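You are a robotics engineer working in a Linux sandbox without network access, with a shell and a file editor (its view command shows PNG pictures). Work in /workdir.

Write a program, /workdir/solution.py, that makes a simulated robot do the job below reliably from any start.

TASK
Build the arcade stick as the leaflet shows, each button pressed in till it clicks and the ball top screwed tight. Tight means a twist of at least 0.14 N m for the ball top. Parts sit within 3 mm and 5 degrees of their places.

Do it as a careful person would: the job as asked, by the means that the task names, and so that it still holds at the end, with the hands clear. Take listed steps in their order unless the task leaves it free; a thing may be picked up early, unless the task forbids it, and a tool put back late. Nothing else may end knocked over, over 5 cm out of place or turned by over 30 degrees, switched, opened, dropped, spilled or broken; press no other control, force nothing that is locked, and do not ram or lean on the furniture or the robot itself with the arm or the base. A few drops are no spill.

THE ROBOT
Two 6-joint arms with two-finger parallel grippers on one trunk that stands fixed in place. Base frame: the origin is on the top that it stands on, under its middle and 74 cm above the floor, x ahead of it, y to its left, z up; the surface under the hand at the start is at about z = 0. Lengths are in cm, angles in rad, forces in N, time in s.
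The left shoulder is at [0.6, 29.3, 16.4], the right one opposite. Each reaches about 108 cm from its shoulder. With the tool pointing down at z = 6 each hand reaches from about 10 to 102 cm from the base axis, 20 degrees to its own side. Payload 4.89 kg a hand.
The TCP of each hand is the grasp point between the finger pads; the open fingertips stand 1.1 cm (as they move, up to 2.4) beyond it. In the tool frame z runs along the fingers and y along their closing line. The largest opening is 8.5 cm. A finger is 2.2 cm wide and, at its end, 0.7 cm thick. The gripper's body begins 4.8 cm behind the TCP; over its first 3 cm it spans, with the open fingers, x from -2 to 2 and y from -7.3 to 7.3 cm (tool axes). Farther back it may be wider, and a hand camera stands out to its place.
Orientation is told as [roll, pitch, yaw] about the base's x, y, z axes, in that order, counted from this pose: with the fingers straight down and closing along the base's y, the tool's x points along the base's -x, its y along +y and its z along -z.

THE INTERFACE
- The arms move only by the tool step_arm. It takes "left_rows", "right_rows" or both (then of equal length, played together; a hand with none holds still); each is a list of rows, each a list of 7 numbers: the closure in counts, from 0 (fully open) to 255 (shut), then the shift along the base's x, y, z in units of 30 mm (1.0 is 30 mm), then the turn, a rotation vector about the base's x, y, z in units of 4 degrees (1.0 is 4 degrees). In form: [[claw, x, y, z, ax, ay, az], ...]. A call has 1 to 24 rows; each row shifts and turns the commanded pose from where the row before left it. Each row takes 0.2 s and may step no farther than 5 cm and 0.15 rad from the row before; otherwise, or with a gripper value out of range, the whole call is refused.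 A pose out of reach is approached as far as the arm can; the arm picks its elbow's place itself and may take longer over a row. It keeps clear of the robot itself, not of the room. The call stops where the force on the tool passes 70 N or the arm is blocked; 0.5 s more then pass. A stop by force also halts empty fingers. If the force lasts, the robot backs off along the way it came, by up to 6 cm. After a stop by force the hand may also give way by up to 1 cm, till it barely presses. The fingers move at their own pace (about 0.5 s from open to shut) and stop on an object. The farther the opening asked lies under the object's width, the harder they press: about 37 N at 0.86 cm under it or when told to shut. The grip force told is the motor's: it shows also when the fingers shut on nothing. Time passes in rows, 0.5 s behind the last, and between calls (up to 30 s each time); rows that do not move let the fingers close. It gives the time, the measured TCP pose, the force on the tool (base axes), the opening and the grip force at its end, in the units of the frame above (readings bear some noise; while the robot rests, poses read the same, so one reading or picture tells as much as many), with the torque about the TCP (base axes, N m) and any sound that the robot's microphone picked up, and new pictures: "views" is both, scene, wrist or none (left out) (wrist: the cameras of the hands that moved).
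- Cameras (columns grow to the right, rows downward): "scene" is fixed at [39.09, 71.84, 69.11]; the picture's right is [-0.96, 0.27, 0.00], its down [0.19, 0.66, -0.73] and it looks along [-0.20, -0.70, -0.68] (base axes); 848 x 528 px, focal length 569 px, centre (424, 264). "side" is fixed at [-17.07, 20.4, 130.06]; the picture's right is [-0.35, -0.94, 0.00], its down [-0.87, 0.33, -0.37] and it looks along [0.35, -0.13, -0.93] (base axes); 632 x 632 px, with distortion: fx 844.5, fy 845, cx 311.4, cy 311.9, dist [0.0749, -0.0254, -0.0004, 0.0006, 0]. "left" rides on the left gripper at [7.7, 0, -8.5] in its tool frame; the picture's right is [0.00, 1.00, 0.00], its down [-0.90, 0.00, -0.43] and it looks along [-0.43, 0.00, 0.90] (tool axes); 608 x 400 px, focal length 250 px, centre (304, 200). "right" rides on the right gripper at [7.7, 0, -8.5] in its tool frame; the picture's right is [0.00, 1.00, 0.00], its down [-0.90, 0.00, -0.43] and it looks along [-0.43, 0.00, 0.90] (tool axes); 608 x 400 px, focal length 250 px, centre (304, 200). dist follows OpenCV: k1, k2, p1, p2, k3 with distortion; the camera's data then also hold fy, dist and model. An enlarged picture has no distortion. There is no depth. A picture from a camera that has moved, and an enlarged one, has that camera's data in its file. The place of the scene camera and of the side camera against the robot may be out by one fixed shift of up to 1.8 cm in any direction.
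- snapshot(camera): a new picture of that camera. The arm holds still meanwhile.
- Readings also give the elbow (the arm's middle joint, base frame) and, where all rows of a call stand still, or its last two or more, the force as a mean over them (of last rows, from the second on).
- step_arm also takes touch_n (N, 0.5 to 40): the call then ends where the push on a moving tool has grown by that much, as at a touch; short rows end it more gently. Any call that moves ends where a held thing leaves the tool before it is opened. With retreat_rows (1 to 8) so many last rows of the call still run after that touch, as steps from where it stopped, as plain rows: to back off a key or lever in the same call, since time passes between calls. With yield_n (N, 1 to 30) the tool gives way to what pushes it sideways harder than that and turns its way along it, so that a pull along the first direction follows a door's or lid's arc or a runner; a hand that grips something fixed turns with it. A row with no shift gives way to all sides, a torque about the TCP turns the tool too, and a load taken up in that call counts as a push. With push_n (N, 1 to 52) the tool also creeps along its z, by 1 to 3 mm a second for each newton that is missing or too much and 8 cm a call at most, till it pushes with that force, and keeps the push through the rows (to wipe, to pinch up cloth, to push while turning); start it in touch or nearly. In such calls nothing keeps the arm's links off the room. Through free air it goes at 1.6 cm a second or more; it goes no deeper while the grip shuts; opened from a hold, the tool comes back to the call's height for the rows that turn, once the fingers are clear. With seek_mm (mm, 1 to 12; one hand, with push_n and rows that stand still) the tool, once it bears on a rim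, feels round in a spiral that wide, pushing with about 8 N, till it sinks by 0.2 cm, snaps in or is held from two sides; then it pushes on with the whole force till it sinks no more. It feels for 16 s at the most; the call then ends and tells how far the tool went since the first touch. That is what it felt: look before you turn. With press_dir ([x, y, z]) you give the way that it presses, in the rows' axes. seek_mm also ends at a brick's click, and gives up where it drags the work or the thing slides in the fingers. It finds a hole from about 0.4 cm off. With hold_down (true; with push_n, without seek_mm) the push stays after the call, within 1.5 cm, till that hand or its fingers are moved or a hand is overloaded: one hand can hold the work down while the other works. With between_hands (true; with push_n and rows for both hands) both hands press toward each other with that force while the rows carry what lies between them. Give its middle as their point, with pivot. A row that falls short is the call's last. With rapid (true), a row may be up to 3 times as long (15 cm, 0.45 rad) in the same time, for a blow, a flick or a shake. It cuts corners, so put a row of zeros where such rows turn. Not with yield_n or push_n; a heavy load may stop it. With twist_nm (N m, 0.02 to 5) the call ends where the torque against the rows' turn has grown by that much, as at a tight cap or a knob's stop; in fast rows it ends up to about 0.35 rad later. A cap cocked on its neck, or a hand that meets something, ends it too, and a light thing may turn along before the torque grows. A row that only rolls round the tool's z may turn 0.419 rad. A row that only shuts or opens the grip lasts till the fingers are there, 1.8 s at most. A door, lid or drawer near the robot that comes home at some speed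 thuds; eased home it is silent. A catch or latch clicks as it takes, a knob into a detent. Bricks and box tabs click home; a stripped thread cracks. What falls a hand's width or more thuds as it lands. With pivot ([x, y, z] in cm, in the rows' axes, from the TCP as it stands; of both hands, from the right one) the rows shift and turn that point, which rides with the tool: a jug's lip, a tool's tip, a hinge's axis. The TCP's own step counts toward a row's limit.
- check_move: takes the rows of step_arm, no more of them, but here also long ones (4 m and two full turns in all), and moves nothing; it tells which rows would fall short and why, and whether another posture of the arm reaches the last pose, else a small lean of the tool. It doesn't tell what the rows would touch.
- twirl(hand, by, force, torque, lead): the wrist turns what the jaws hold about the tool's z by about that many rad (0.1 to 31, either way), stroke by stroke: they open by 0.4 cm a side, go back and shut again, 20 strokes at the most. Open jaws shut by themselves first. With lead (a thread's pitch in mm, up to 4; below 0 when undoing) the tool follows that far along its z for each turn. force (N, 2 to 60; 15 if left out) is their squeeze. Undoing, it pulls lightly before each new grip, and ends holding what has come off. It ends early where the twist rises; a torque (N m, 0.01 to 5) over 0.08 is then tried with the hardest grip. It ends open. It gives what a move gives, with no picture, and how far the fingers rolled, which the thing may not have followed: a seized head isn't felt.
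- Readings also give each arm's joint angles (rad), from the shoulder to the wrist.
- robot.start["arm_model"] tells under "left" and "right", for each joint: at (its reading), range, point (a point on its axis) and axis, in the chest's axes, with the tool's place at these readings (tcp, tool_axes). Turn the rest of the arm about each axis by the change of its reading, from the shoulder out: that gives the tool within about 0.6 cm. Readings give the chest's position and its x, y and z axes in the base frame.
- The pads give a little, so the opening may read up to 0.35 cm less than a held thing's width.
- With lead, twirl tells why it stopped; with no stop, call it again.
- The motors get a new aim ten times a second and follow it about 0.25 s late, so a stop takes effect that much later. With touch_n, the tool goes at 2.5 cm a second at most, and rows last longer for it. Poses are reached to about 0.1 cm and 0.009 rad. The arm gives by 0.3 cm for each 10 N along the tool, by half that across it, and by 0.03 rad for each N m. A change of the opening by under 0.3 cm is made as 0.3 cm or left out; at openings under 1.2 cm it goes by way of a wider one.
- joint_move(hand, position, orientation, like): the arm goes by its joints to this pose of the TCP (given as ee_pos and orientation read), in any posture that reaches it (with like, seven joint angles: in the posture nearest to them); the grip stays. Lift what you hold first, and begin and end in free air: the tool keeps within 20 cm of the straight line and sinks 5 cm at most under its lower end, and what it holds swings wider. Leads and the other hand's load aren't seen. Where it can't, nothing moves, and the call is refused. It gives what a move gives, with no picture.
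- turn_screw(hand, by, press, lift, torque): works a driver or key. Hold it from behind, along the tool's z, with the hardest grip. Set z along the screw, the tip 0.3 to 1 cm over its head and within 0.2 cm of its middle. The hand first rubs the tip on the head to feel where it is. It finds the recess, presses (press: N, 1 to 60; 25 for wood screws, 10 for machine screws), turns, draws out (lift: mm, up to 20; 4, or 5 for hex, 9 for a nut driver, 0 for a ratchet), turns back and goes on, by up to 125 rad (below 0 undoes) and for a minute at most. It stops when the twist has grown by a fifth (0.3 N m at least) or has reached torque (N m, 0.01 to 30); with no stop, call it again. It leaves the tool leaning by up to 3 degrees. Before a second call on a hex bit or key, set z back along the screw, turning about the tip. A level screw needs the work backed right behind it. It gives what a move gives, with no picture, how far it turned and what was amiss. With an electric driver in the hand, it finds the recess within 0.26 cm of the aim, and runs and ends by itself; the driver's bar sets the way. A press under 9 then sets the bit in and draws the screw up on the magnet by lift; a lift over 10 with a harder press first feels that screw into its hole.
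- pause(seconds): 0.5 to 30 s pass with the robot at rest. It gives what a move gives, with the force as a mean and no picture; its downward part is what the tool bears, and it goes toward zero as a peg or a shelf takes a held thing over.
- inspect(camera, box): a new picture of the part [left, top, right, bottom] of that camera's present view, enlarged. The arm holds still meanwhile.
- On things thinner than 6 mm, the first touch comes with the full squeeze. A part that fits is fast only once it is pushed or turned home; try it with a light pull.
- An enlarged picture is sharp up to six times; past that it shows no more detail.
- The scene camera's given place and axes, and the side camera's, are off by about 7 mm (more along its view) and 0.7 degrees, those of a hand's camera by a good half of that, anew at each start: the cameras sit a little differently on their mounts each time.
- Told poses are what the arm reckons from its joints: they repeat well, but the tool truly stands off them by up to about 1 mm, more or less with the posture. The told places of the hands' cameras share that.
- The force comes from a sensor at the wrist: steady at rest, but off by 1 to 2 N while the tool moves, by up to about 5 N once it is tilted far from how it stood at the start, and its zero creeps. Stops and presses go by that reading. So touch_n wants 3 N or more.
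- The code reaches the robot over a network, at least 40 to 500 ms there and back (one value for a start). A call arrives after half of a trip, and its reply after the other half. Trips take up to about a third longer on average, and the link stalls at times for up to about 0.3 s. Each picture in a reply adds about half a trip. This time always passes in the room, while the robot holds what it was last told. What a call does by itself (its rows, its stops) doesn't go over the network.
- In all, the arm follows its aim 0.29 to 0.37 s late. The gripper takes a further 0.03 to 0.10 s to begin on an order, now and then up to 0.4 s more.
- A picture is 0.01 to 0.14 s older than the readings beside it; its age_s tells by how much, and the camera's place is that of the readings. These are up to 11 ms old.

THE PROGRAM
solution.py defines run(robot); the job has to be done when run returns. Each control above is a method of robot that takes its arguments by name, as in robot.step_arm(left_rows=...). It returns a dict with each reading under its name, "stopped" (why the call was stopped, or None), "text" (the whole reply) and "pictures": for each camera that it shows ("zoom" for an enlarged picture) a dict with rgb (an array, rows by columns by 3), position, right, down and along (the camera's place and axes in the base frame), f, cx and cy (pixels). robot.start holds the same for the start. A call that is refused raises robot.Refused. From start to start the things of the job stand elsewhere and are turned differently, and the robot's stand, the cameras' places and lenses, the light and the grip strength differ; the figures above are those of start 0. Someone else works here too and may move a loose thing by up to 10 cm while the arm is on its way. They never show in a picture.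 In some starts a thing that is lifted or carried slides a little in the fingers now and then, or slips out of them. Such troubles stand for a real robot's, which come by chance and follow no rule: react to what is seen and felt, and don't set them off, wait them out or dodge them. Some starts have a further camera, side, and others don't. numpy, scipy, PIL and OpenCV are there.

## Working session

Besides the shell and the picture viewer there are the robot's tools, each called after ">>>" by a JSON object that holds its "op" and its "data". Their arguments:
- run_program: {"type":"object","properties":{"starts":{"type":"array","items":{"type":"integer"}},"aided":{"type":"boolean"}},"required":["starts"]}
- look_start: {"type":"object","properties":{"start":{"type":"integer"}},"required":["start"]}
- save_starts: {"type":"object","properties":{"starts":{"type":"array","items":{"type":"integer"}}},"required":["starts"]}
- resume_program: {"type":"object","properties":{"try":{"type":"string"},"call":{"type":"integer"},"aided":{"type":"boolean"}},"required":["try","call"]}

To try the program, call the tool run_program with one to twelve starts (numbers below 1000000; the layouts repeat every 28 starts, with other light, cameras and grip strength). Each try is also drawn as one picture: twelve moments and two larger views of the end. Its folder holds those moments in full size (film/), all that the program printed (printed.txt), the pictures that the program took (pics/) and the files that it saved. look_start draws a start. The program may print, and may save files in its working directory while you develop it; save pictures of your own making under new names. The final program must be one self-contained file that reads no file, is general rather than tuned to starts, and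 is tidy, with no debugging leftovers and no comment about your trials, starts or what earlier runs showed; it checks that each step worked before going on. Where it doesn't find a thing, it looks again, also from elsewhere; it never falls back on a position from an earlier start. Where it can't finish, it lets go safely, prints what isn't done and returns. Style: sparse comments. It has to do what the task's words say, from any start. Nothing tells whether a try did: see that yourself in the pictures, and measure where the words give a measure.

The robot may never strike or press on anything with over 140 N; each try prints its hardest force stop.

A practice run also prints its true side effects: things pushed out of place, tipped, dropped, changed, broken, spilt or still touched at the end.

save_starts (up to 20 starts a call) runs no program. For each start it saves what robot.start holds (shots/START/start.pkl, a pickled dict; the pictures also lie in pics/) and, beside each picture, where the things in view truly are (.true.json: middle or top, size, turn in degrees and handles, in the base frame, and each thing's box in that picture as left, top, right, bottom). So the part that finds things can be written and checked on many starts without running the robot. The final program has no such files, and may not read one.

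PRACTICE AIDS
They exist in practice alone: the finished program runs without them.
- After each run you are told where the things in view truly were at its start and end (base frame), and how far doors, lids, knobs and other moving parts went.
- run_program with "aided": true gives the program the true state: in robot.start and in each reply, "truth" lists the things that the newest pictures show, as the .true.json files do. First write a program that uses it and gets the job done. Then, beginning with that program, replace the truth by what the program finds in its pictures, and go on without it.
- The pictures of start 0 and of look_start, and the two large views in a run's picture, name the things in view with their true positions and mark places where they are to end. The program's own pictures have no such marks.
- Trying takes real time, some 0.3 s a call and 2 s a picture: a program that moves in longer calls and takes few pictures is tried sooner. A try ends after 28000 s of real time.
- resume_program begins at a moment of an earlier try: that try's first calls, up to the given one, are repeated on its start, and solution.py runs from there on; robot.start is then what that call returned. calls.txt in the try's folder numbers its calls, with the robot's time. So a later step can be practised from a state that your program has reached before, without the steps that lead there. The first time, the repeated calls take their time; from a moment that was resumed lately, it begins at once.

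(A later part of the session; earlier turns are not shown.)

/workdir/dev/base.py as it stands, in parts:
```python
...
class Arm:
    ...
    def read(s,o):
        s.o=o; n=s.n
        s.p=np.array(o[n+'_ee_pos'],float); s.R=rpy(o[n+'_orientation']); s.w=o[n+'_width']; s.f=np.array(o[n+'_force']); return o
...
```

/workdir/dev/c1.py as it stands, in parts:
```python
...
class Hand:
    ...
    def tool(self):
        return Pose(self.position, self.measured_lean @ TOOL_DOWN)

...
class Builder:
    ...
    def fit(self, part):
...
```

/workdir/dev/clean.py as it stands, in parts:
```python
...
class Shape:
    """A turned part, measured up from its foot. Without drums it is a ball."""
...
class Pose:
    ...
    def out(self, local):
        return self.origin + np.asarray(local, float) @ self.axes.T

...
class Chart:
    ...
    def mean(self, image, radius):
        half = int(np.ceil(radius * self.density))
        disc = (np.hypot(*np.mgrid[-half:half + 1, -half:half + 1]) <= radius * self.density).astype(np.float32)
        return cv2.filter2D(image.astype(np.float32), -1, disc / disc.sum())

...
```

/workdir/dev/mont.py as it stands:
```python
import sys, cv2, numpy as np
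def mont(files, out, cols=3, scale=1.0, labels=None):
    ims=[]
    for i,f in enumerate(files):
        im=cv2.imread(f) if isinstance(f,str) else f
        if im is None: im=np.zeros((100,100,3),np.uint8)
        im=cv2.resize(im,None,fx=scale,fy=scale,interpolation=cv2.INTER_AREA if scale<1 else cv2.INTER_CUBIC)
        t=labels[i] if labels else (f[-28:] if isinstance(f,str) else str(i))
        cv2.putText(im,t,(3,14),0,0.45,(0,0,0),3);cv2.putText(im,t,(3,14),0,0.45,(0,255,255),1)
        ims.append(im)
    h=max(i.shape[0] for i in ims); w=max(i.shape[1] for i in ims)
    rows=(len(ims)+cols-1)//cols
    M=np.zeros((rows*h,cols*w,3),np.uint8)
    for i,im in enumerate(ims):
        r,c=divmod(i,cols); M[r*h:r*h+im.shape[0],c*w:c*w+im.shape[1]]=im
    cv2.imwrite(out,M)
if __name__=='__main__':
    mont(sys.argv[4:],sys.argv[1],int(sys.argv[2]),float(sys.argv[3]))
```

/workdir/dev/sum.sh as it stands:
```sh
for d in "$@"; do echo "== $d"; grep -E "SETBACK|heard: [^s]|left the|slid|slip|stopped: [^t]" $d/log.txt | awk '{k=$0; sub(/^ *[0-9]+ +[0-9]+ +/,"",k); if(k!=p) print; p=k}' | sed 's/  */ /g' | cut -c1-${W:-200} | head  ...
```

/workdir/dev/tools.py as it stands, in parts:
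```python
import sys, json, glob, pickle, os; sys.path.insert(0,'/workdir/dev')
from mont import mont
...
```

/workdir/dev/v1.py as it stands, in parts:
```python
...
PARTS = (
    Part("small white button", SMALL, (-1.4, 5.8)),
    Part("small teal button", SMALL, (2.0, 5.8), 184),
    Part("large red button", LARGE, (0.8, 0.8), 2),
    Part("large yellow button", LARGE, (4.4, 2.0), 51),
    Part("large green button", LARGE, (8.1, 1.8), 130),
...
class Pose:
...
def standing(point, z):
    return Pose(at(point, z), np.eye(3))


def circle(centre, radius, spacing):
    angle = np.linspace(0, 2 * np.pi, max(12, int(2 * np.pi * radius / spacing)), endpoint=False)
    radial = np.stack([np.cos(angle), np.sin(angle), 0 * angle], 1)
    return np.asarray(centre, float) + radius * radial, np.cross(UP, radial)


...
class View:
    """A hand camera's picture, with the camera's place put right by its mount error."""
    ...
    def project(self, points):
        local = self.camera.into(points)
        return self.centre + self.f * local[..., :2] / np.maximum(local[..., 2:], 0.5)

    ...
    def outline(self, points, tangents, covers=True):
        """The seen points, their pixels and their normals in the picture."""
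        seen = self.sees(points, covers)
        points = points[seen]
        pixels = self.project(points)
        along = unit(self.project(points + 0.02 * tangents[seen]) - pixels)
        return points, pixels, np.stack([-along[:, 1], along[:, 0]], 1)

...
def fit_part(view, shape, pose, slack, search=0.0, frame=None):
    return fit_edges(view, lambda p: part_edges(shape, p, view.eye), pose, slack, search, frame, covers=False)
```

```bash
cd /workdir; sh dev/sum.sh runs/015_*; head -12 runs/015_start2/log.txt | cut -c1-170; grep -A3 -m1 "> locate small white" runs/015_start9/log.txt | cut -c1-150;  grep -A8 -m1 "> locate small white" runs/015_start9/log.txt | tail -5| cut -c1-150; grep -B2 -m1 "not where" runs/015_start1/log.txt runs/015_start20/log.txt | cut -c1-200
python3 - <<'E'
import re,glob,numpy as np
for d in sorted(glob.glob('/workdir/runs/015_*')):
    L=open(d+'/log.txt').read().split('\n'); out=[]
    for i,l in enumerate(L):
        if '< check_hold' in l:
            m=re.search(r'q([\d.]+) n\d+ d \[(.*)\]',L[i-1]); v=np.array(m.group(2).split(),float)
            out.append('%.2f/%s'%(np.linalg.norm(v),re.search(r'tilt (\d+)',l).group(1)))
    print(d[-8:],' '.join(out))
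E
```

```text
== runs/015_start1
 65 70 > slide_on small white button
 74 80 < slide_on P([-0.04 0.02 4.18] ax[0.014, -0.002, -1.0] yaw-179.8) 
 87 97 SETBACK the small teal button is not where it was
 99 110 > slide_on small teal button
107 120 < slide_on P([-0.04 0.01 4.18] ax[0.014, 0.0, -1.0] yaw-179.9) 
124 144 > slide_on large red button
133 154 < slide_on P([ 0.01 -0. 4.21] ax[0.01, -0.002, -1.0] yaw-145.5) 
150 180 > slide_on large yellow button
== runs/015_start10
 59 57 > slide_on small white button
 68 66 < slide_on P([ 0. -0.01 4.23] ax[0.014, -0.0, -1.0] yaw-179.9) 
 85 88 > slide_on small teal button
 94 97 < slide_on P([-0.07 0.02 4.24] ax[0.013, -0.0, -1.0] yaw180.0) 
111 119 > slide_on large red button
120 128 < slide_on P([-0.02 -0.01 4.18] ax[0.015, 0.0, -1.0] yaw-145.6) 
138 152 > slide_on large yellow button
147 161 < slide_on P([ 0.01 -0.01 4.29] ax[0.005, -0.0, -1.0] yaw179.9) 
== runs/015_start15
 60 53 > slide_on small white button
 69 62 < slide_on P([-0.03 0.04 4.26] ax[0.011, -0.002, -1.0] yaw179.8) 
 87 82 > slide_on small teal button
 96 91 < slide_on P([-0.03 0.02 4.31] ax[0.005, -0.0, -1.0] yaw179.8) 
113 111 > slide_on large red button
121 118 < slide_on P([-0.07 -0.01 4.17] ax[0.007, 0.004, -1.0] yaw-145.7) 
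139 140 > slide_on large yellow button
148 148 < slide_on P([-0.01 0.02 4.2 ] ax[0.003, -0.0, -1.0] yaw-179.9) 
== runs/015_start2
 38 50 SETBACK the right camera could not be calibrated
== runs/015_start20
 54 53 SETBACK the small white button is not where it was
 66 65 > slide_on small white button
 75 75 < slide_on P([-0.04 -0.04 4.33] ax[0.01, -0.002, -1.0] yaw-180.0) 
 92 97 > slide_on small teal button
100 106 < slide_on P([ 0. -0.01 4.22] ax[0.004, -0.002, -1.0] yaw179.9) 
117 128 > slide_on large red button
126 138 < slide_on P([-0.05 -0.02 4.24] ax[0.003, -0.002, -1.0] yaw-145.7) 
144 161 > slide_on large yellow button
== runs/015_start25
 53 62 > slide_on small white button
 62 73 < slide_on P([ 0.03 -0. 4.25] ax[0.005, -0.003, -1.0] yaw179.8) 
 80 99 > slide_on small teal button
 89 111 < slide_on P([-0.06 0.01 4.26] ax[0.003, -0.002, -1.0] yaw179.8) 
106 136 > slide_on large red button
115 147 < slide_on P([-0.01 0.01 4.26] ax[0.004, -0.003, -1.0] yaw-145.7) 
133 173 > slide_on large yellow button
142 184 < slide_on P([0.01 0.01 4.27] ax[0.006, -0.002, -1.0] yaw179.7) 
== runs/015_start3
 60 82 > slide_on small white button
 68 94 < slide_on P([-0.04 0.08 4.21] ax[0.011, -0.0, -1.0] yaw-179.9) 
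 86 123 > slide_on small teal button
105 149 < slide_on P([-0.08 0.06 4.28] ax[0.011, -0.0, -1.0] yaw-179.9) 
122 176 > slide_on large red button
131 188 < slide_on P([0.01 0.03 4.22] ax[0.002, -0.002, -1.0] yaw-145.6) 
148 216 > slide_on large yellow button
157 229 < slide_on P([-0.09 0.06 4.19] ax[0.003, -0.002, -1.0] yaw180.0) 
== runs/015_start9
 65 64 SETBACK the small white button was not found
  0    0 > build
  0    0  > park left
  3    4  > calibrate
  3    4   > find_case
  5    6    fit v1 P([33.47  5.37  4.29] ax[0.002, 0.001, 1.0] yaw89.8) q0.68 n835 d [ 0.38  0.37 -0.91]
  5    6    fit v1 P([33.47  5.37  4.29] ax[0.002, 0.0, 1.0] yaw89.9) q0.66 n834 d [ 0.37  0.12 -0.91]
  5    6    fit v1 P([33.43  5.32  4.78] ax[0.0, 0.001, 1.0] yaw92.1) q0.38 n835 d [ 0.09  0.07 -0.42]
  5    6    fit v1 P([33.46  5.36  4.32] ax[0.001, 0.001, 1.0] yaw89.6) q0.67 n835 d [ 0.62  0.36 -0.88]
  5    6   < find_case v1 
  7    9   fit v2 P([33.49  5.39  4.18] ax[0.004, 0.001, 1.0] yaw89.8) q0.86 n651 d [ 0.45  0.18 -1.02]
  9   12   fit v3 P([33.    5.21  4.23] ax[-0.004, 0.003, 1.0] yaw89.7) q0.83 n745 d [-0.04  0.   -0.97]
 11   15   fit v4 P([33.49  5.35  4.26] ax[0.003, -0.0, 1.0] yaw89.8) q0.82 n649 d [ 0.45  0.14 -0.94]
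 47   43    > locate small white button
 48   53     > scan
 50   53      fit v37 P([ 23.79 -54.85   0.4 ] ax[0.0, 0.0, 1.0] yaw0.0) q0.04 n276 d [ 0.87  0.15 -0.  ]
 50   53      fit v37 P([ 23.87 -55.28  -0.  ] ax[0.0, 0.0, 1.0] yaw0.0) q0.04 n276 d [ 0.91  0.15 -0.  ]
 51   53      fit v38 P([43.65  0.96  0.4 ] ax[0.0, 0.0, 1.0] yaw-0.0) q0.09 n251 d [0.23 0.83 0.  ]
 51   53      fit v38 P([44.28  1.4   0.  ] ax[-0.0, 0.0, 1.0] yaw0.0) q0.10 n232 d [0.55 1.02 0.  ]
 52   53      fit v39 P([ 41.97 -23.41   0.4 ] ax[-0.0, -0.0, 1.0] yaw-0.0) q0.14 n286 d [-0.58  0.22 -0.  ]
 52   53      fit v39 P([ 42.23 -23.43  -0.  ] ax[-0.0, -0.0, 1.0] yaw-0.0) q0.14 n286 d [-0.61  0.24 -0.  ]
 53   53      fit v40 P([27.34 17.18  0.4 ] ax[-0.0, -0.0, 1.0] yaw0.0) q0.06 n274 d [-0.95 -1.32 -0.  ]
runs/015_start1/log.txt- 83   93    < locate P([29.38 39.45  0.4 ] ax[-0.0, -0.0, 1.0] yaw-0.0) TRUE [29.3, 39.4, 1.9] tilt 0 z[0.4, 3.5] yaw 109.0
runs/015_start1/log.txt- 87   97    fit v48 P([28.78 40.15  0.4 ] ax[-0.0, -0.0, 1.0] yaw-0.0) q0.06 n272 d [-0.6  0.7 -0. ]
runs/015_start1/log.txt: 87   97    SETBACK the small teal button is not where it was
--
runs/015_start20/log.txt- 50   49    < locate P([31.  30.   0.4] ax[-0.0, -0.0, 1.0] yaw-0.0) TRUE [31.0, 30.0, 1.9] tilt 0 z[0.4, 3.5] yaw -90.0
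runs/015_start20/log.txt- 54   53    fit v37 P([31.7  29.62  0.4 ] ax[-0.0, -0.0, 1.0] yaw-0.0) q0.03 n276 d [ 0.7  -0.38  0.  ]
runs/015_start20/log.txt: 54   53    SETBACK the small white button is not where it was
5_start1 0.09/0 0.05/0 0.03/0 0.05/0 0.03/0 0.06/0 0.09/0 0.03/0 0.07/0 0.02/1 0.15/0
_start10 0.03/0 0.06/0 0.03/0 0.03/0 0.08/0 0.07/1 0.04/0 0.02/0 0.02/0 0.05/2 0.09/0
_start15 0.05/0 0.03/0 0.03/0 0.02/0 0.05/0 0.14/0 0.10/1 0.06/0 0.03/0 0.03/1 0.14/0
5_start2 
_start20 0.06/0 0.05/0 0.05/0 0.04/0 0.05/0 0.05/0 0.08/0 0.10/0 0.09/0 0.05/0 0.10/1
_start25 0.00/0 0.08/0 0.05/0 0.03/0 0.04/0 0.09/0 0.06/0 0.04/0 0.08/2 0.10/0 0.02/0 0.12/1
5_start3 0.10/0 0.06/1 0.04/1 0.04/0 0.08/0 0.08/0 0.10/0 0.08/0 0.06/0 0.09/0 0.04/1 0.14/2
5_start9 
```

```bash
cd /workdir && sed -i 's/slid|slip/slid |slip/' dev/sum.sh; sed -n 12,16p runs/015_start2/log.txt | cut -c1-170; grep "< calibrate" runs/015_*/log.txt | cut -c1-150; ls runs/015_start9/v*.png | wc -l; grep -n "fit v" runs/015_start9/log.txt | awk '{print $5}' | uniq | tr '\n' ' '; python3 dev/mont.py view/m.png 3 0.75 runs/015_start2/v00[1-3].png runs/015_start9/v0{21,22,23}.png
```

```text
 11   15   fit v4 P([33.49  5.35  4.26] ax[0.003, -0.0, 1.0] yaw89.8) q0.82 n649 d [ 0.45  0.14 -0.94]
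 14   19   fit v5 P([33.41  5.69  4.87] ax[-0.011, 0.035, 0.999] yaw89.6) q0.34 n673 d [ 0.37  0.48 -0.33]
 14   19   > find_case
 17   22    fit v6 P([33.51  5.36  4.27] ax[0.0, 0.0, 1.0] yaw89.7) q0.73 n845 d [ 0.28  0.11 -0.93]
 17   22    fit v6 P([33.51  5.36  4.27] ax[0.001, 0.0, 1.0] yaw89.7) q0.73 n845 d [ 0.03  0.11 -0.93]
runs/015_start1/log.txt: 14   21  < calibrate None [-0.37 -0.15  0.49 -0.08 -0.14 -1.02] rms 0.020 P([23.86  3.94  5.2 ] ax[0.0, -0.0, 1.0] yaw-1.9) T
runs/015_start10/log.txt: 14   21  < calibrate None [-0.14 -0.08  0.87 -0.01 -0.4  -0.04] rms 0.019 P([24.28 -9.4   5.2 ] ax[0.0, 0.0, 1.0] yaw9.0) TR
runs/015_start10/log.txt:170  197    < calibrate None [-0.04  0.23 -0.09 -0.55  1.22 -0.56] rms 0.023 P([24.39 -9.47  5.2 ] ax[0.0, 0.0, 1.0] yaw9.3) 
runs/015_start15/log.txt: 14   20  < calibrate None [-0.12  0.17  0.46 -0.08  0.19  1.52] rms 0.021 P([28.02 -9.53  5.2 ] ax[0.0, -0.0, 1.0] yaw-83.6)
runs/015_start15/log.txt:171  181    < calibrate None [ 0.35  0.3   0.07  0.37 -0.08  0.13] rms 0.019 P([27.99 -9.54  5.2 ] ax[0.0, -0.0, 1.0] yaw-83.
runs/015_start20/log.txt: 14   20  < calibrate None [-0.17 -0.15  0.68  0.25  0.5   0.09] rms 0.018 P([25.8   5.85  5.2 ] ax[0.0, 0.0, 1.0] yaw162.8) 
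runs/015_start25/log.txt: 14   22  < calibrate None [-0.17 -0.45 -0.4   0.4   0.29  0.02] rms 0.020 P([25.31  5.32  5.2 ] ax[0.0, -0.0, 1.0] yaw-95.0)
runs/015_start3/log.txt: 14   24  < calibrate None [-0.46  0.44  0.63  0.1  -0.6  -0.21] rms 0.020 P([23.31  3.65  5.2 ] ax[0.0, 0.0, 1.0] yaw175.1) T
runs/015_start9/log.txt: 14   22  < calibrate None [ 0.17 -0.29 -0.08  0.51  0.74 -0.59] rms 0.022 P([22.89  1.56  5.2 ] ax[0.0, 0.0, 1.0] yaw146.8) T
80
v1 v2 v3 v4 v5 v7 v8 v9 v10 v11 v12 v13 v14 v15 v16 v17 v18 v19 v20 v8 v21 v22 v19 v23 v24 v25 v11 v9 v17 v27 v28 v29 v30 v31 v32 v33 v34 v35 v37 v38 v39 v40 v42 v43 v44 v45 v47 v48 v49 v50 v52 v53 v54 v55 v57 v58 v59 v60 v62 v63 v64 v65 v67 v68 v69 v70 v72 v73 v74 v75 v77 v78 P([43.77 P([44.12 P([45.59 P([45.8 
```

View /workdir/view/m.png

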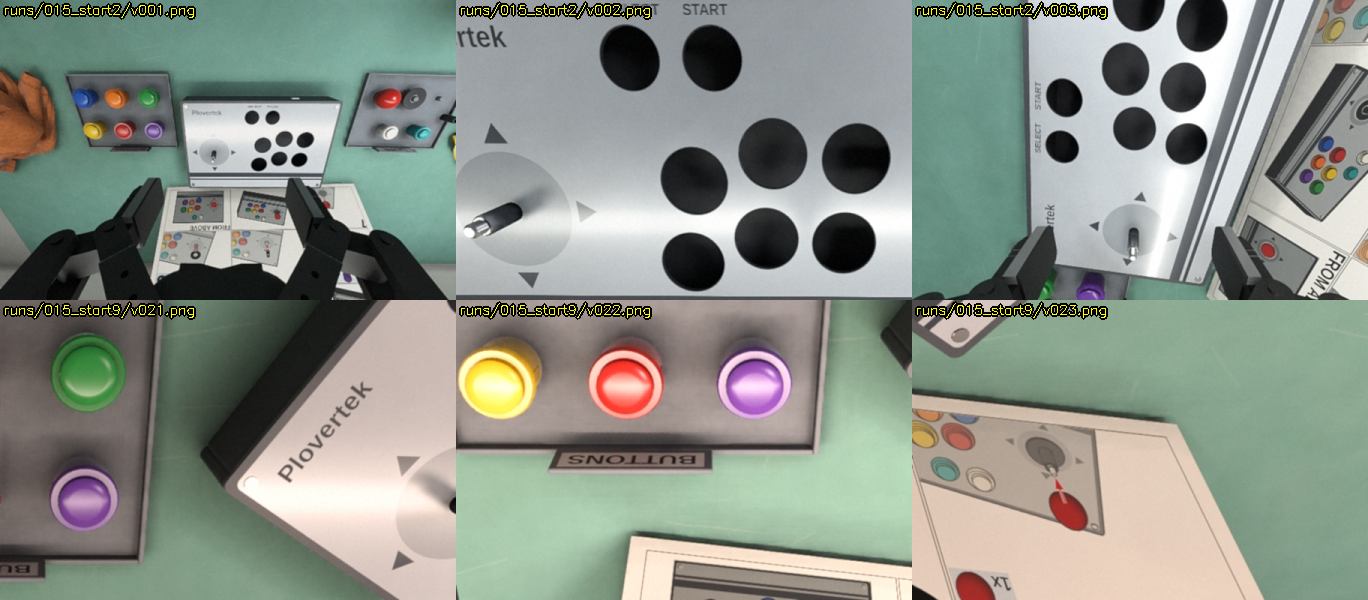

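```bash
cd /workdir && python3 dev/mont.py view/m.png 2 1.0 runs/015_start9/v0{26,27}.png; python3 - <<'E'
import cv2,numpy as np
im=cv2.imread('/workdir/runs/015_start9/v002.png')[...,::-1]
print(np.median(im.reshape(-1,3),0))
E
```

```text
[167. 174. 162.]
```

View /workdir/view/m.png

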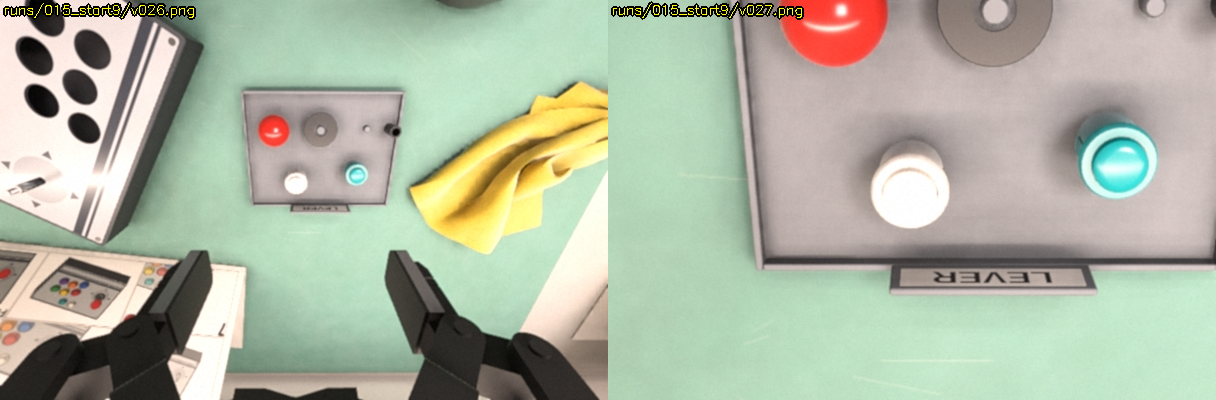

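```bash
cd /workdir && grep -E "fit v(27|42|43) " runs/015_start9/log.txt | cut -c1-130; python3 - <<'E'
import re,glob,numpy as np,collections
D=collections.defaultdict(list)
for d in sorted(glob.glob('/workdir/runs/015_*')):
    L=open(d+'/log.txt').read().split('\n'); part=None
    for i,l in enumerate(L):
        if '> fit ' in l: part=l.split('> fit ')[1]
        q=lambda s: re.search(r'q([\d.]+)',s).group(1)
        if '< check_hold' in l: D[part,'hold'].append(q(L[i-1])); D[part,'case'].append(q(L[i+1]))
        if '< locate' in l:
            for k in L[i:i+12]:
                if 'fit v' in k: D[part,'grip'].append(q(k)); break
for k in sorted(D,key=lambda k:k[1]): print(k,' '.join(D[k]))
E
```

```text
 39   43   fit v27 P([30.97 25.02  0.4 ] ax[-0.0, 0.0, 1.0] yaw-0.0) q0.43 n276 d [-0.29 -0.    0.  ]
 39   43   fit v27 P([31.11 25.03  0.  ] ax[-0.0, 0.0, 1.0] yaw0.0) q0.30 n276 d [-0.31  0.03  0.  ]
 56   59      fit v42 P([30.93 24.98  0.4 ] ax[0.0, -0.0, 1.0] yaw0.0) q0.42 n276 d [-0.34 -0.09  0.  ]
 56   59      fit v42 P([31.04 24.99  0.  ] ax[0.0, 0.0, 1.0] yaw-0.0) q0.35 n276 d [-0.37 -0.08  0.  ]
 57   59      fit v43 P([ 40.28 -18.1    0.4 ] ax[-0.0, 0.0, 1.0] yaw0.0) q0.11 n255 d [ 0.39 -0.68  0.  ]
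 57   59      fit v43 P([ 40.56 -18.67   0.  ] ax[-0.0, 0.0, 1.0] yaw0.0) q0.09 n255 d [ 0.41 -0.7   0.  ]
('small white button', 'case') 1.00 0.91 0.95 0.95 0.89 0.99
('small teal button', 'case') 0.92 0.93 0.86 0.96 0.78 0.98 0.97
('large red button', 'case') 0.90 0.89 0.99 0.93 0.89 0.79
('large yellow button', 'case') 0.87 0.88 0.87 0.90 0.83 0.92
('large green button', 'case') 0.90 0.88 0.85 0.92 0.80 0.96
('large blue button', 'case') 0.92 0.87 0.83 0.94 0.82 0.90
('large orange button', 'case') 0.83 0.77 0.92 0.87 0.90 0.82
('large purple button', 'case') 0.85 0.77 0.84 0.92 0.86 0.83
('shaft sleeve', 'case') 0.89 0.85 0.80 0.86 0.79 0.77 0.86
('dust washer', 'case') 0.90 0.84 0.72 0.92 0.75 0.86
('ball top', 'case') 0.89 0.82 0.73 0.88 0.75 0.86
('small white button', 'grip') 0.72 0.73 0.69 0.03 0.77 0.69 0.71
('small teal button', 'grip') 0.06 0.79 0.75 0.83 0.81 0.78 0.81
('large red button', 'grip') 0.85 0.83 0.83 0.84 0.81 0.86
('large yellow button', 'grip') 0.77 0.78 0.80 0.77 0.74 0.80
('large green button', 'grip') 0.85 0.82 0.80 0.82 0.79 0.87
('large blue button', 'grip') 0.87 0.89 0.81 0.87 0.83 0.86
('large orange button', 'grip') 0.82 0.88 0.83 0.84 0.81 0.84
('large purple button', 'grip') 0.74 0.77 0.77 0.74 0.69 0.75
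('shaft sleeve', 'grip') 0.94 0.96 0.92 0.93 0.95 0.97
('dust washer', 'grip') 0.95 0.96 0.94 0.94 0.95 0.95
('ball top', 'grip') 0.98 0.96 0.97 0.93 0.94 0.98
('small white button', 'hold') 0.72 0.75 0.73 0.77 0.72 0.68
('small teal button', 'hold') 0.81 0.85 0.81 0.87 0.77 0.78 0.77
('large red button', 'hold') 0.82 0.82 0.87 0.87 0.83 0.87
('large yellow button', 'hold') 0.83 0.83 0.79 0.88 0.80 0.86
('large green button', 'hold') 0.79 0.80 0.78 0.87 0.83 0.86
('large blue button', 'hold') 0.84 0.78 0.64 0.78 0.84 0.83
('large orange button', 'hold') 0.83 0.78 0.79 0.88 0.80 0.84
('large purple button', 'hold') 0.78 0.75 0.81 0.84 0.81 0.85
('shaft sleeve', 'hold') 0.87 0.87 0.80 0.73 0.59 0.75 0.82
('dust washer', 'hold') 0.93 0.89 0.88 0.92 0.85 0.88
('ball top', 'hold') 0.86 0.86 0.87 0.95 0.85 0.88
```

```bash
cd /workdir && grep -A26 "> slide_on small teal" runs/015_start3/log.txt | grep -v "> " | cut -c1-190; grep -A26 "> slide_on shaft" runs/015_start25/log.txt | grep -v "> " | cut -c1-190; grep -h twirl runs/015_*/log.txt | cut -c1-10,70-300 | sed "s/'fingers rolled://; s/'force.*lead': 1.0}//; s/the twist at the wrist//"
```

```text
 91  129      fit v45 P([22.39 -1.83  7.68] ax[-0.009, -0.0, 1.0] yaw-0.0) q0.78 n271 d [ 0.05  0.04 -0.01]
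 91  129     < check_hold P([-0.05  0.04  4.27] ax[0.009, -0.0, -1.0] yaw-179.9) TRUE [22.2, -1.9, 9.3] tilt 1 z[7.7, 10.8] yaw -92.0
 92  129     fit v46 P([23.32  3.68  5.17] ax[-0.0, -0.0, 1.0] yaw175.1) q0.98 n195 d [ 0.   -0.01 -0.03]
 93  132    < line_up (P([-0.05  0.04  4.27] ax[0.009, -0.0, -1.0] yaw-179.9), [20.83 -1.93  5.17]) 
 95  136    step_arm {'touch_n': 8.0} [20.83, -1.97, 9.16] F [-0.5, -0.6, -0.5] w 2.64 g 36.3 ['stopped in row 8 (right hand): touch']
101  142      fit v47 P([22.3  -1.89  7.74] ax[-0.011, -0.0, 1.0] yaw-0.0) q0.77 n271 d [ 0.03  0.02 -0.01]
101  142     < check_hold P([-0.08  0.06  4.28] ax[0.011, -0.0, -1.0] yaw-179.9) TRUE [22.2, -1.9, 9.3] tilt 1 z[7.8, 10.9] yaw -92.0
102  142     fit v48 P([23.31  3.7   5.16] ax[-0.0, -0.0, 1.0] yaw175.1) q0.97 n194 d [-0.01  0.02 -0.01]
103  145    < line_up (P([-0.08  0.06  4.28] ax[0.011, -0.0, -1.0] yaw-179.9), [20.82 -1.91  5.16]) 
105  149    step_arm {'touch_n': 8.0} [20.8, -1.99, 8.75] F [1.1, -0.7, 1.3] w 2.64 g 36.7 []
105  149   < slide_on P([-0.08  0.06  4.28] ax[0.011, -0.0, -1.0] yaw-179.9) 
109  157    step_arm {'touch_n': 20} [20.76, -1.97, 8.5] F [-0.7, -0.6, 2.3] w 0.0 g 35.3 ['heard: snap', 'stopped in row 16 (right hand): touch']
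111  160  < fit None TRUE [20.8, -2.0, 4.6] tilt 0 z[3.0, 6.1] yaw -94.0
114  162      fit v50 P([ 30.65 -18.97   0.4 ] ax[0.0, 0.0, 1.0] yaw-0.0) q0.96 n325 d [ 0.31  0.15 -0.  ]
114  162      fit v50 P([ 30.71 -18.97   0.  ] ax[-0.0, -0.0, 1.0] yaw-0.0) q0.74 n328 d [0.31 0.15 0.  ]
114  162     < scan (large red button) 
114  162    < locate P([ 30.65 -18.97   0.4 ] ax[0.0, 0.0, 1.0] yaw-0.0) TRUE [30.6, -19.0, 1.9] tilt 0 z[0.4, 3.5] yaw -90.0
274  361      fit v74 P([26.94 13.17  9.73] ax[-0.012, 0.001, 1.0] yaw-34.5) q0.59 n268 d [-0.03 -0.01 -0.07]
274  361     < check_hold P([ 0.03 -0.01  3.69] ax[0.013, -0.004, -1.0] yaw-145.6) TRUE [27.2, 13.2, 10.6] tilt 2 z[9.4, 11.9] yaw -101.0
275  361     fit v75 P([25.33  5.33  5.25] ax[-0.0, -0.0, 1.0] yaw-94.9) q0.79 n174 d [-0.01 -0.02 -0.  ]
276  363    < line_up (P([ 0.03 -0.01  3.69] ax[0.013, -0.004, -1.0] yaw-145.6), [25.41 13.16  5.25]) 
278  367    step_arm {'touch_n': 8.0} [25.47, 13.25, 11.68] F [-0.1, 0.5, 0.8] w 1.27 g 30.0 ['stopped in row 11 (right hand): touch']
284  372      fit v76 P([26.96 13.19  9.79] ax[-0.008, 0.001, 1.0] yaw-34.5) q0.75 n243 d [ 0.05 -0.02 -0.08]
284  372     < check_hold P([-0.02 -0.03  3.77] ax[0.009, -0.004, -1.0] yaw-145.6) TRUE [27.1, 13.2, 10.8] tilt 0 z[9.6, 12.0] yaw -102.0
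285  372     fit v77 P([25.32  5.31  5.24] ax[-0.0, -0.0, 1.0] yaw-94.9) q0.77 n175 d [-0.02 -0.03 -0.01]
286  374    < line_up (P([-0.02 -0.03  3.77] ax[0.009, -0.004, -1.0] yaw-145.6), [25.39 13.13  5.24]) 
288  381    step_arm {'touch_n': 8.0} [25.33, 13.21, 9.21] F [-0.2, 0.4, -0.3] w 1.27 g 29.2 []
289  383    step_arm {'touch_n': 8.0} [25.33, 13.21, 9.17] F [-0.5, -0.7, 4.2] w 1.27 g 30.3 []
289  383   < slide_on P([-0.02 -0.03  3.77] ax[0.009, -0.004, -1.0] yaw-145.6) 
291  386  < fit None TRUE [25.5, 13.2, 6.4] tilt 0 z[5.2, 7.6] yaw -103.0
295  389      fit v79 P([25.88 31.96  1.6 ] ax[-0.0, -0.0, 1.0] yaw-0.0) q0.93 n234 d [0.06 0.06 0.  ]
295  389      fit v79 P([26.06 31.9   0.4 ] ax[-0.0, 0.0, 1.0] yaw0.0) q0.38 n235 d [-0.03 -0.    0.  ]
295  389      fit v79 P([26.1  32.05  0.  ] ax[-0.0, -0.0, 1.0] yaw-0.0) q0.34 n235 d [-0.08  0.15  0.  ]
295  389     < scan (dust washer) 
295  389    < locate P([25.88 31.96  1.6 ] ax[-0.0, -0.0, 1.0] yaw-0.0) TRUE [26.0, 32.0, 1.7] tilt 0 z[1.6, 1.8] yaw -88.0
338  490  0.3, 'lead': 1.0} [15.93, 3.47, 11.05] F [0.7, -0.3, 0.9] w 5.0 g 0.0 [ 17.279', 'strokes: 7']
339  558  0.3, 'lead': 1.0} [15.9, 3.45, 10.88] F [0.1, 0.1, 0.3] w 4.92 g 0.1 [ 15.708', 'strokes: 6']
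340  618  0.3, 'lead': 1.0} [15.86, 3.38, 10.7] F [-0.1, -0.3, 0.7] w 5.04 g 0.0 [ 9.774', 'strokes: 6', 'stopped:  rose to the torque asked for']
348  480  0.3, 'lead': 1.0} [16.69, -11.33, 10.97] F [-0.2, -0.1, 0.5] w 5.04 g 0.0 [ 17.453', 'strokes: 7']
349  545  0.3, 'lead': 1.0} [16.63, -11.42, 10.74] F [0.5, 0.7, -0.2] w 5.04 g 0.2 [ 15.882', 'strokes: 6']
350  583  0.3, 'lead': 1.0} [16.63, -11.49, 10.64] F [0.8, -0.1, 0.5] w 4.99 g 0.1 [ 5.149', 'strokes: 4', 'stopped:  rose to the torque asked for']
342  430  .3, 'lead': 1.0} [26.45, -1.84, 11.19] F [-0.6, 0.1, -0.2] w 5.04 g 0.0 ['head pan, tilt: [-0.218, 1.07]',  19.199', 'strokes: 7']
343  494  .3, 'lead': 1.0} [26.47, -1.71, 11.04] F [-0.5, 0.0, -0.2] w 5.04 g 0.1 ['head pan, tilt: [-0.218, 1.07]',  15.708', 'strokes: 6']
344  540  .3, 'lead': 1.0} [26.38, -1.71, 11.01] F [-0.6, -0.1, -0.4] w 5.04 g 0.1 ['head pan, tilt: [-0.218, 1.07]',  8.011', 'strokes: 5', 'stopped:  rose to the torque asked for']
334  450  0.3, 'lead': 1.0} [33.38, 4.09, 11.12] F [0.0, 0.2, -0.3] w 5.04 g 0.1 [ 17.628', 'strokes: 7']
335  515  0.3, 'lead': 1.0} [33.39, 4.02, 11.1] F [0.4, -0.4, 0.3] w 5.0 g 0.0 [ 15.708', 'strokes: 6']
336  573  0.3, 'lead': 1.0} [33.34, 3.99, 11.02] F [0.6, 0.8, 0.0] w 5.04 g 0.0 [ 9.442', 'strokes: 6', 'stopped:  rose to the torque asked for']
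334  508  0.3, 'lead': 1.0} [25.43, 13.17, 11.06] F [0.1, 0.2, -0.7] w 5.04 g 0.0 [ 17.279', 'strokes: 7']
335  571  0.3, 'lead': 1.0} [25.33, 13.15, 10.81] F [0.1, 0.4, -1.1] w 5.04 g 0.0 [ 15.708', 'strokes: 6']
336  630  0.3, 'lead': 1.0} [25.25, 13.16, 10.7] F [0.3, 0.5, -0.9] w 5.04 g 0.1 [ 9.791', 'strokes: 6', 'stopped:  rose to the torque asked for']
335  571  0.3, 'lead': 1.0} [31.12, 3.51, 11.12] F [-0.9, -0.4, 0.6] w 5.03 g 0.1 [ 17.453', 'strokes: 7']
336  638  0.3, 'lead': 1.0} [31.16, 3.46, 10.99] F [-0.1, 0.2, 0.7] w 5.03 g 0.0 [ 15.708', 'strokes: 6']
337  697  0.3, 'lead': 1.0} [31.14, 3.38, 10.97] F [-0.5, -0.4, 0.5] w 5.0 g 0.1 [ 9.774', 'strokes: 6', 'stopped:  rose to the torque asked for']
```

```bash
cd /workdir && for d in runs/015_*; do echo -n "$d "; grep "< check_hold" $d/log.txt | sed -E 's/.*tilt ([0-9]+) z\[([0-9.]+),.*/\2/' | tr '\n' ' '; echo; done; grep -h "head pan" runs/015_*/log.txt | wc -l;  grep -l "head pan" runs/015_*/log.txt; python3 - <<'E'
import pickle
for s in range(28):
    st=pickle.load(open(f'/workdir/shots/{s}/start.pkl','rb'))
    print(s,[k for k in st if 'head' in k],list(st['pictures']),st['pictures']['right']['rgb'].shape,st['pictures']['right']['f'],end='; ')
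E
```

```text
runs/015_start1 7.8 7.7 7.7 7.7 7.7 7.7 7.7 7.7 9.9 9.8 9.8 
runs/015_start10 7.7 7.8 7.7 7.7 7.7 7.7 7.8 7.8 9.9 9.8 9.9 
runs/015_start15 7.8 7.7 7.7 7.7 7.7 7.4 7.6 7.7 9.9 9.8 9.9 
runs/015_start2 
runs/015_start20 7.7 7.7 7.7 7.8 7.7 7.7 7.8 7.7 9.8 9.8 9.9 
runs/015_start25 7.7 7.7 7.7 7.7 7.7 7.7 7.7 7.7 9.4 9.6 9.7 9.9 
runs/015_start3 7.7 7.7 7.8 7.7 7.7 7.7 7.7 7.7 7.7 9.8 9.8 9.8 
runs/015_start9 
226
runs/015_start15/log.txt
0 [] ['scene', 'right', 'left', 'side'] (400, 608, 3) 250.5; 1 [] ['scene', 'right', 'left', 'side'] (400, 608, 3) 250.5; 2 [] ['scene', 'right', 'left', 'side'] (400, 608, 3) 250.5; 3 [] ['scene', 'right', 'left', 'side'] (400, 608, 3) 250.5; 4 [] ['scene', 'right', 'left', 'side'] (400, 608, 3) 250.5; 5 ['head pan, tilt'] ['scene', 'right', 'left', 'side'] (400, 608, 3) 250.5; 6 [] ['scene', 'right', 'left', 'side'] (400, 608, 3) 250.5; 7 [] ['scene', 'right', 'left', 'side'] (400, 608, 3) 250.5; 8 [] ['scene', 'right', 'left', 'side'] (400, 608, 3) 250.5; 9 [] ['scene', 'right', 'left', 'side'] (400, 608, 3) 250.5; 10 [] ['scene', 'right', 'left', 'side'] (400, 608, 3) 250.5; 11 [] ['scene', 'right', 'left', 'side'] (400, 608, 3) 250.5; 12 [] ['scene', 'right', 'left', 'side'] (400, 608, 3) 250.5; 13 [] ['scene', 'right', 'left', 'side'] (400, 608, 3) 250.5; 14 [] ['scene', 'right', 'left', 'side'] (400, 608, 3) 250.5; 15 ['head pan, tilt'] ['scene', 'right', 'left', 'side'] (400, 608, 3) 250.5; 16 [] ['scene', 'right', 'left', 'side'] (400, 608, 3) 250.5; 17 [] ['scene', 'right', 'left', 'side'] (400, 608, 3) 250.5; 18 [] ['scene', 'right', 'left', 'side'] (400, 608, 3) 250.5; 19 [] ['scene', 'right', 'left', 'side'] (400, 608, 3) 250.5; 20 [] ['scene', 'right', 'left', 'side'] (400, 608, 3) 250.5; 21 [] ['scene', 'right',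 'left', 'side'] (400, 608, 3) 250.5; 22 [] ['scene', 'right', 'left', 'side'] (400, 608, 3) 250.5; 23 [] ['scene', 'right', 'left', 'side'] (400, 608, 3) 250.5; 24 [] ['scene', 'right', 'left', 'side'] (400, 608, 3) 250.5; 25 [] ['scene', 'right', 'left', 'side'] (400, 608, 3) 250.5; 26 [] ['scene', 'right', 'left', 'side'] (400, 608, 3) 250.5; 27 ['head pan, tilt'] ['scene', 'right', 'left', 'side'] (400, 608, 3) 250.5; 
```

```bash
cd /workdir && cat > dev/off.py <<'E'
import re,glob,pickle,collections,json,sys
exec(open('/workdir/dev/v1.py').read()); exec(open('/workdir/dev/v2.py').read())
sys.path.insert(0,'/workdir/dev'); from mont import mont
np.set_printoptions(precision=2,suppress=True,linewidth=170)
PN={p.name:p for p in PARTS}
def load(d,n):
    p=pickle.load(open('%s/v%03d.pkl'%(d,n),'rb')); A=p['told'][1]
    pic=dict(rgb=cv2.imread('%s/v%03d.png'%(d,n))[...,::-1].copy(),f=p['f'],cx=p['centre'][0]+.5,cy=p['centre'][1]+.5,position=p['told'][0],right=A[:,0],down=A[:,1],along=A[:,2])
    v=View(pic,p['mount'],Pose(*p['tool']),p['opening']); v.truth=p['truth']; v.n=n; v.extra=p.get('extra')
    return v
def vec(s): return np.array(s.replace(',',' ').split(),float)
def draw(view,edges=None,fit=None,sc=1.0,im=None,col=(0,0,255)):
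    if im is None:
        im=cv2.resize(view.rgb[...,::-1],None,fx=sc,fy=sc,interpolation=cv2.INTER_CUBIC)
    if edges is not None:
        for u in view.outline(*edges,False)[1]: cv2.circle(im,tuple(np.round((u+.5)*sc-.5).astype(int).tolist()),1,col,-1)
    if fit is not None and fit.matches is not None:
        for u,w in zip(view.project(fit.pose.out(fit.matches[0])),fit.matches[3]): cv2.circle(im,tuple(np.round((u+.5)*sc-.5).astype(int).tolist()),1,(0,255,0) if w>0.4 else (255,0,255),-1)
    return im
def holds(pattern):
    for d in sorted(glob.glob(pattern)):
        L=open(d+'/log.txt').read().split('\n'); part=None
        for i,l in enumerate(L):
            if '> fit ' in l: part=PN[l.split('> fit ')[1]]
            if '< check_hold' in l:
                m=re.search(r'fit v(\d+) P\(\[(.*?)\] .* d \[(.*)\]',L[i-1])
                yield d,part,int(m.group(1)),vec(m.group(2))-vec(m.group(3))
E
cat > dev/t1.py <<'E'
exec(open('/workdir/dev/off.py').read())
D=collections.defaultdict(list); ims=[]
for d,part,n,p in holds('/workdir/runs/015_*'):
    v=load(d,n)
    f=fit_part(v,part.shape,standing(p,p[2]),[0.4,0.1,0.5,0.0,0.1,0.0],0.6,v.tool.axes)
    D[part.name].append('%5.2f/%4.1f'%(f.pose.origin[2]-p[2],np.degrees(np.arcsin(f.pose.axes[:,2]@v.tool.axes[:,0]))))
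    if d.endswith('t15') and part in (PARTS[0],PARTS[3],PARTS[5],PARTS[8],PARTS[9],PARTS[10]): ims.append(draw(v,fit=f))
for k in D: print('%20s'%k,' '.join(D[k]))
mont(ims,'/workdir/view/m.png',3,0.8)
E
python3 dev/t1.py
```

```text
  small white button  0.01/ 1.0 -0.01/ 0.9  0.03/ 0.7 -0.03/ 0.7  0.00/ 0.4 -0.04/ 0.8
   small teal button -0.01/ 1.0  0.01/ 0.9  0.01/ 0.4 -0.07/ 0.5 -0.03/ 0.4 -0.02/ 0.7 -0.02/ 0.7
    large red button  0.01/ 0.7  0.01/ 1.0  0.01/ 0.5 -0.02/ 0.2  0.01/ 0.3 -0.03/ 0.2
 large yellow button -0.01/ 0.5 -0.04/ 0.5  0.01/ 0.2 -0.03/ 0.4 -0.06/ 0.5 -0.04/ 0.3
  large green button -0.04/ 0.6 -0.03/ 0.3 -0.06/ 0.5 -0.04/ 0.3 -0.02/ 0.6 -0.01/ 0.3
   large blue button -0.04/ 0.9 -0.03/ 0.5 -0.34/ 0.4 -0.03/ 0.1 -0.01/ 0.5 -0.02/ 0.3
 large orange button -0.02/ 0.5 -0.00/ 0.2 -0.03/ 0.6 -0.01/ 0.2  0.01/ 0.7 -0.05/ 0.2
 large purple button -0.03/ 0.6  0.03/ 0.5 -0.09/ 0.4 -0.03/ 0.2  0.00/ 0.5 -0.03/ 0.1
        shaft sleeve -0.10/-1.0 -0.05/-1.1 -0.09/-2.0 -0.15/-1.9 -0.45/-0.8 -0.36/-1.1 -0.09/-1.4
         dust washer -0.00/ 0.5  0.00/ 0.1  0.01/-0.4 -0.01/-0.6 -0.02/-0.3  0.02/-0.5
            ball top  0.12/ 0.8  0.12/ 0.1  0.13/ 0.6  0.10/ 0.3  0.14/ 0.2  0.12/ 0.6
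```

View /workdir/view/m.png

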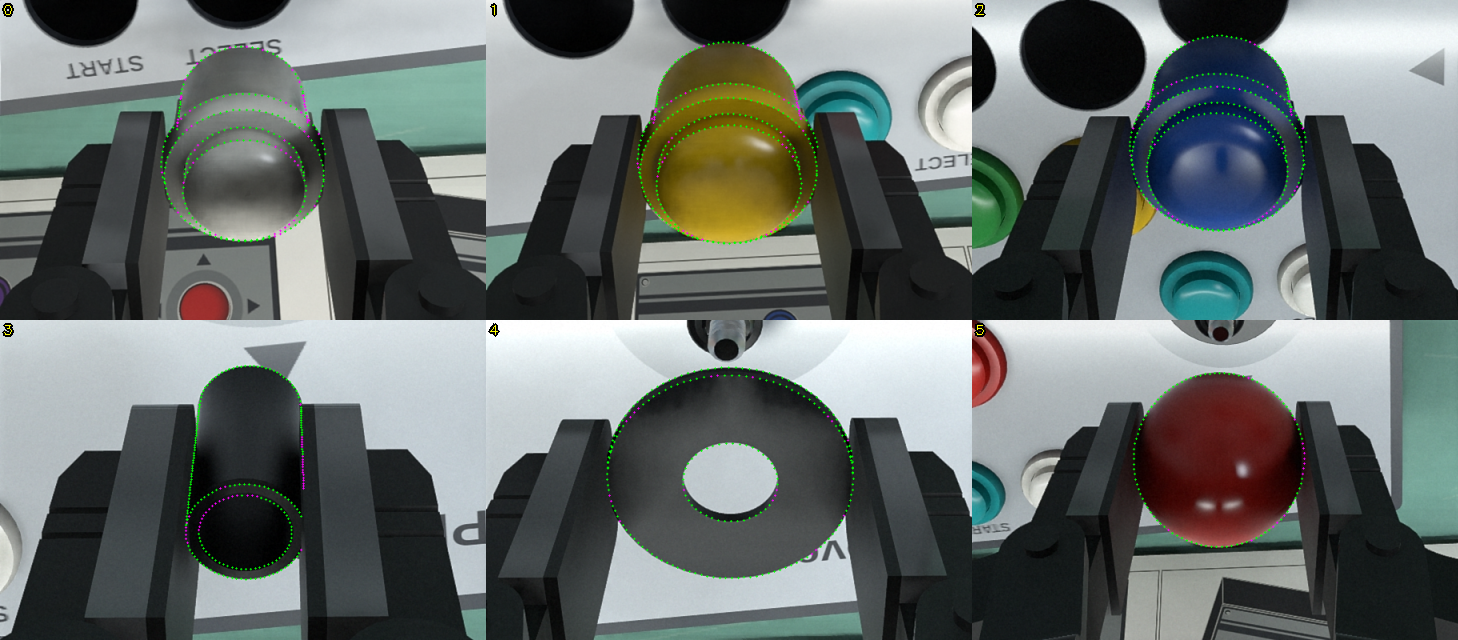

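```bash
cd /workdir && cat > dev/t1.py <<'E'
exec(open('/workdir/dev/off.py').read())
H=[(load(d,n),part,p,d) for d,part,n,p in holds('/workdir/runs/015_*') if part in PARTS[8:9] and 'start25' not in d]
for r,h,ri in ((0.635,2.4,0.495),(0.63,2.4,0.495),(0.63,2.38,0.48),(0.635,2.38,0.48),(0.63,2.4,0.47),(0.635,2.36,0.48),(0.64,2.36,0.48)):
    S=Shape(1.27,2.4,1.1,((r,2.4-h,2.4),),((r,2.4-h),(r,2.4),(ri,2.4)))
    out=[]
    for v,part,p,d in H:
        f=fit_part(v,S,standing(p,p[2]),[0.4,0.1,0.5,0.0,0.1,0.0],0.6,v.tool.axes)
        out.append([*(f.pose.origin-p),np.degrees(np.arcsin(f.pose.axes[:,2]@v.tool.axes[:,0])),f.quality])
    print(r,h,ri,np.mean(out,0),np.std(out,0))
E
python3 dev/t1.py
```

```text
0.635 2.4 0.495 [ 0.03  0.01 -0.09 -1.48  0.84] [0.06 0.04 0.03 0.41 0.04]
0.63 2.4 0.495 [ 0.07  0.01 -0.17 -1.79  0.84] [0.15 0.03 0.23 0.87 0.05]
0.63 2.38 0.48 [ 0.05  0.01 -0.15 -2.02  0.76] [0.15 0.03 0.24 0.88 0.04]
0.635 2.38 0.48 [ 0.01  0.   -0.08 -1.72  0.72] [0.06 0.04 0.04 0.46 0.04]
0.63 2.4 0.47 [ 0.07  0.01 -0.17 -1.61  0.71] [0.16 0.04 0.24 1.18 0.03]
0.635 2.36 0.48 [-0.01  0.   -0.06 -1.94  0.71] [0.06 0.04 0.04 0.47 0.03]
0.64 2.36 0.48 [ 0.02  0.   -0.11 -1.96  0.7 ] [0.07 0.04 0.06 0.86 0.04]
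```

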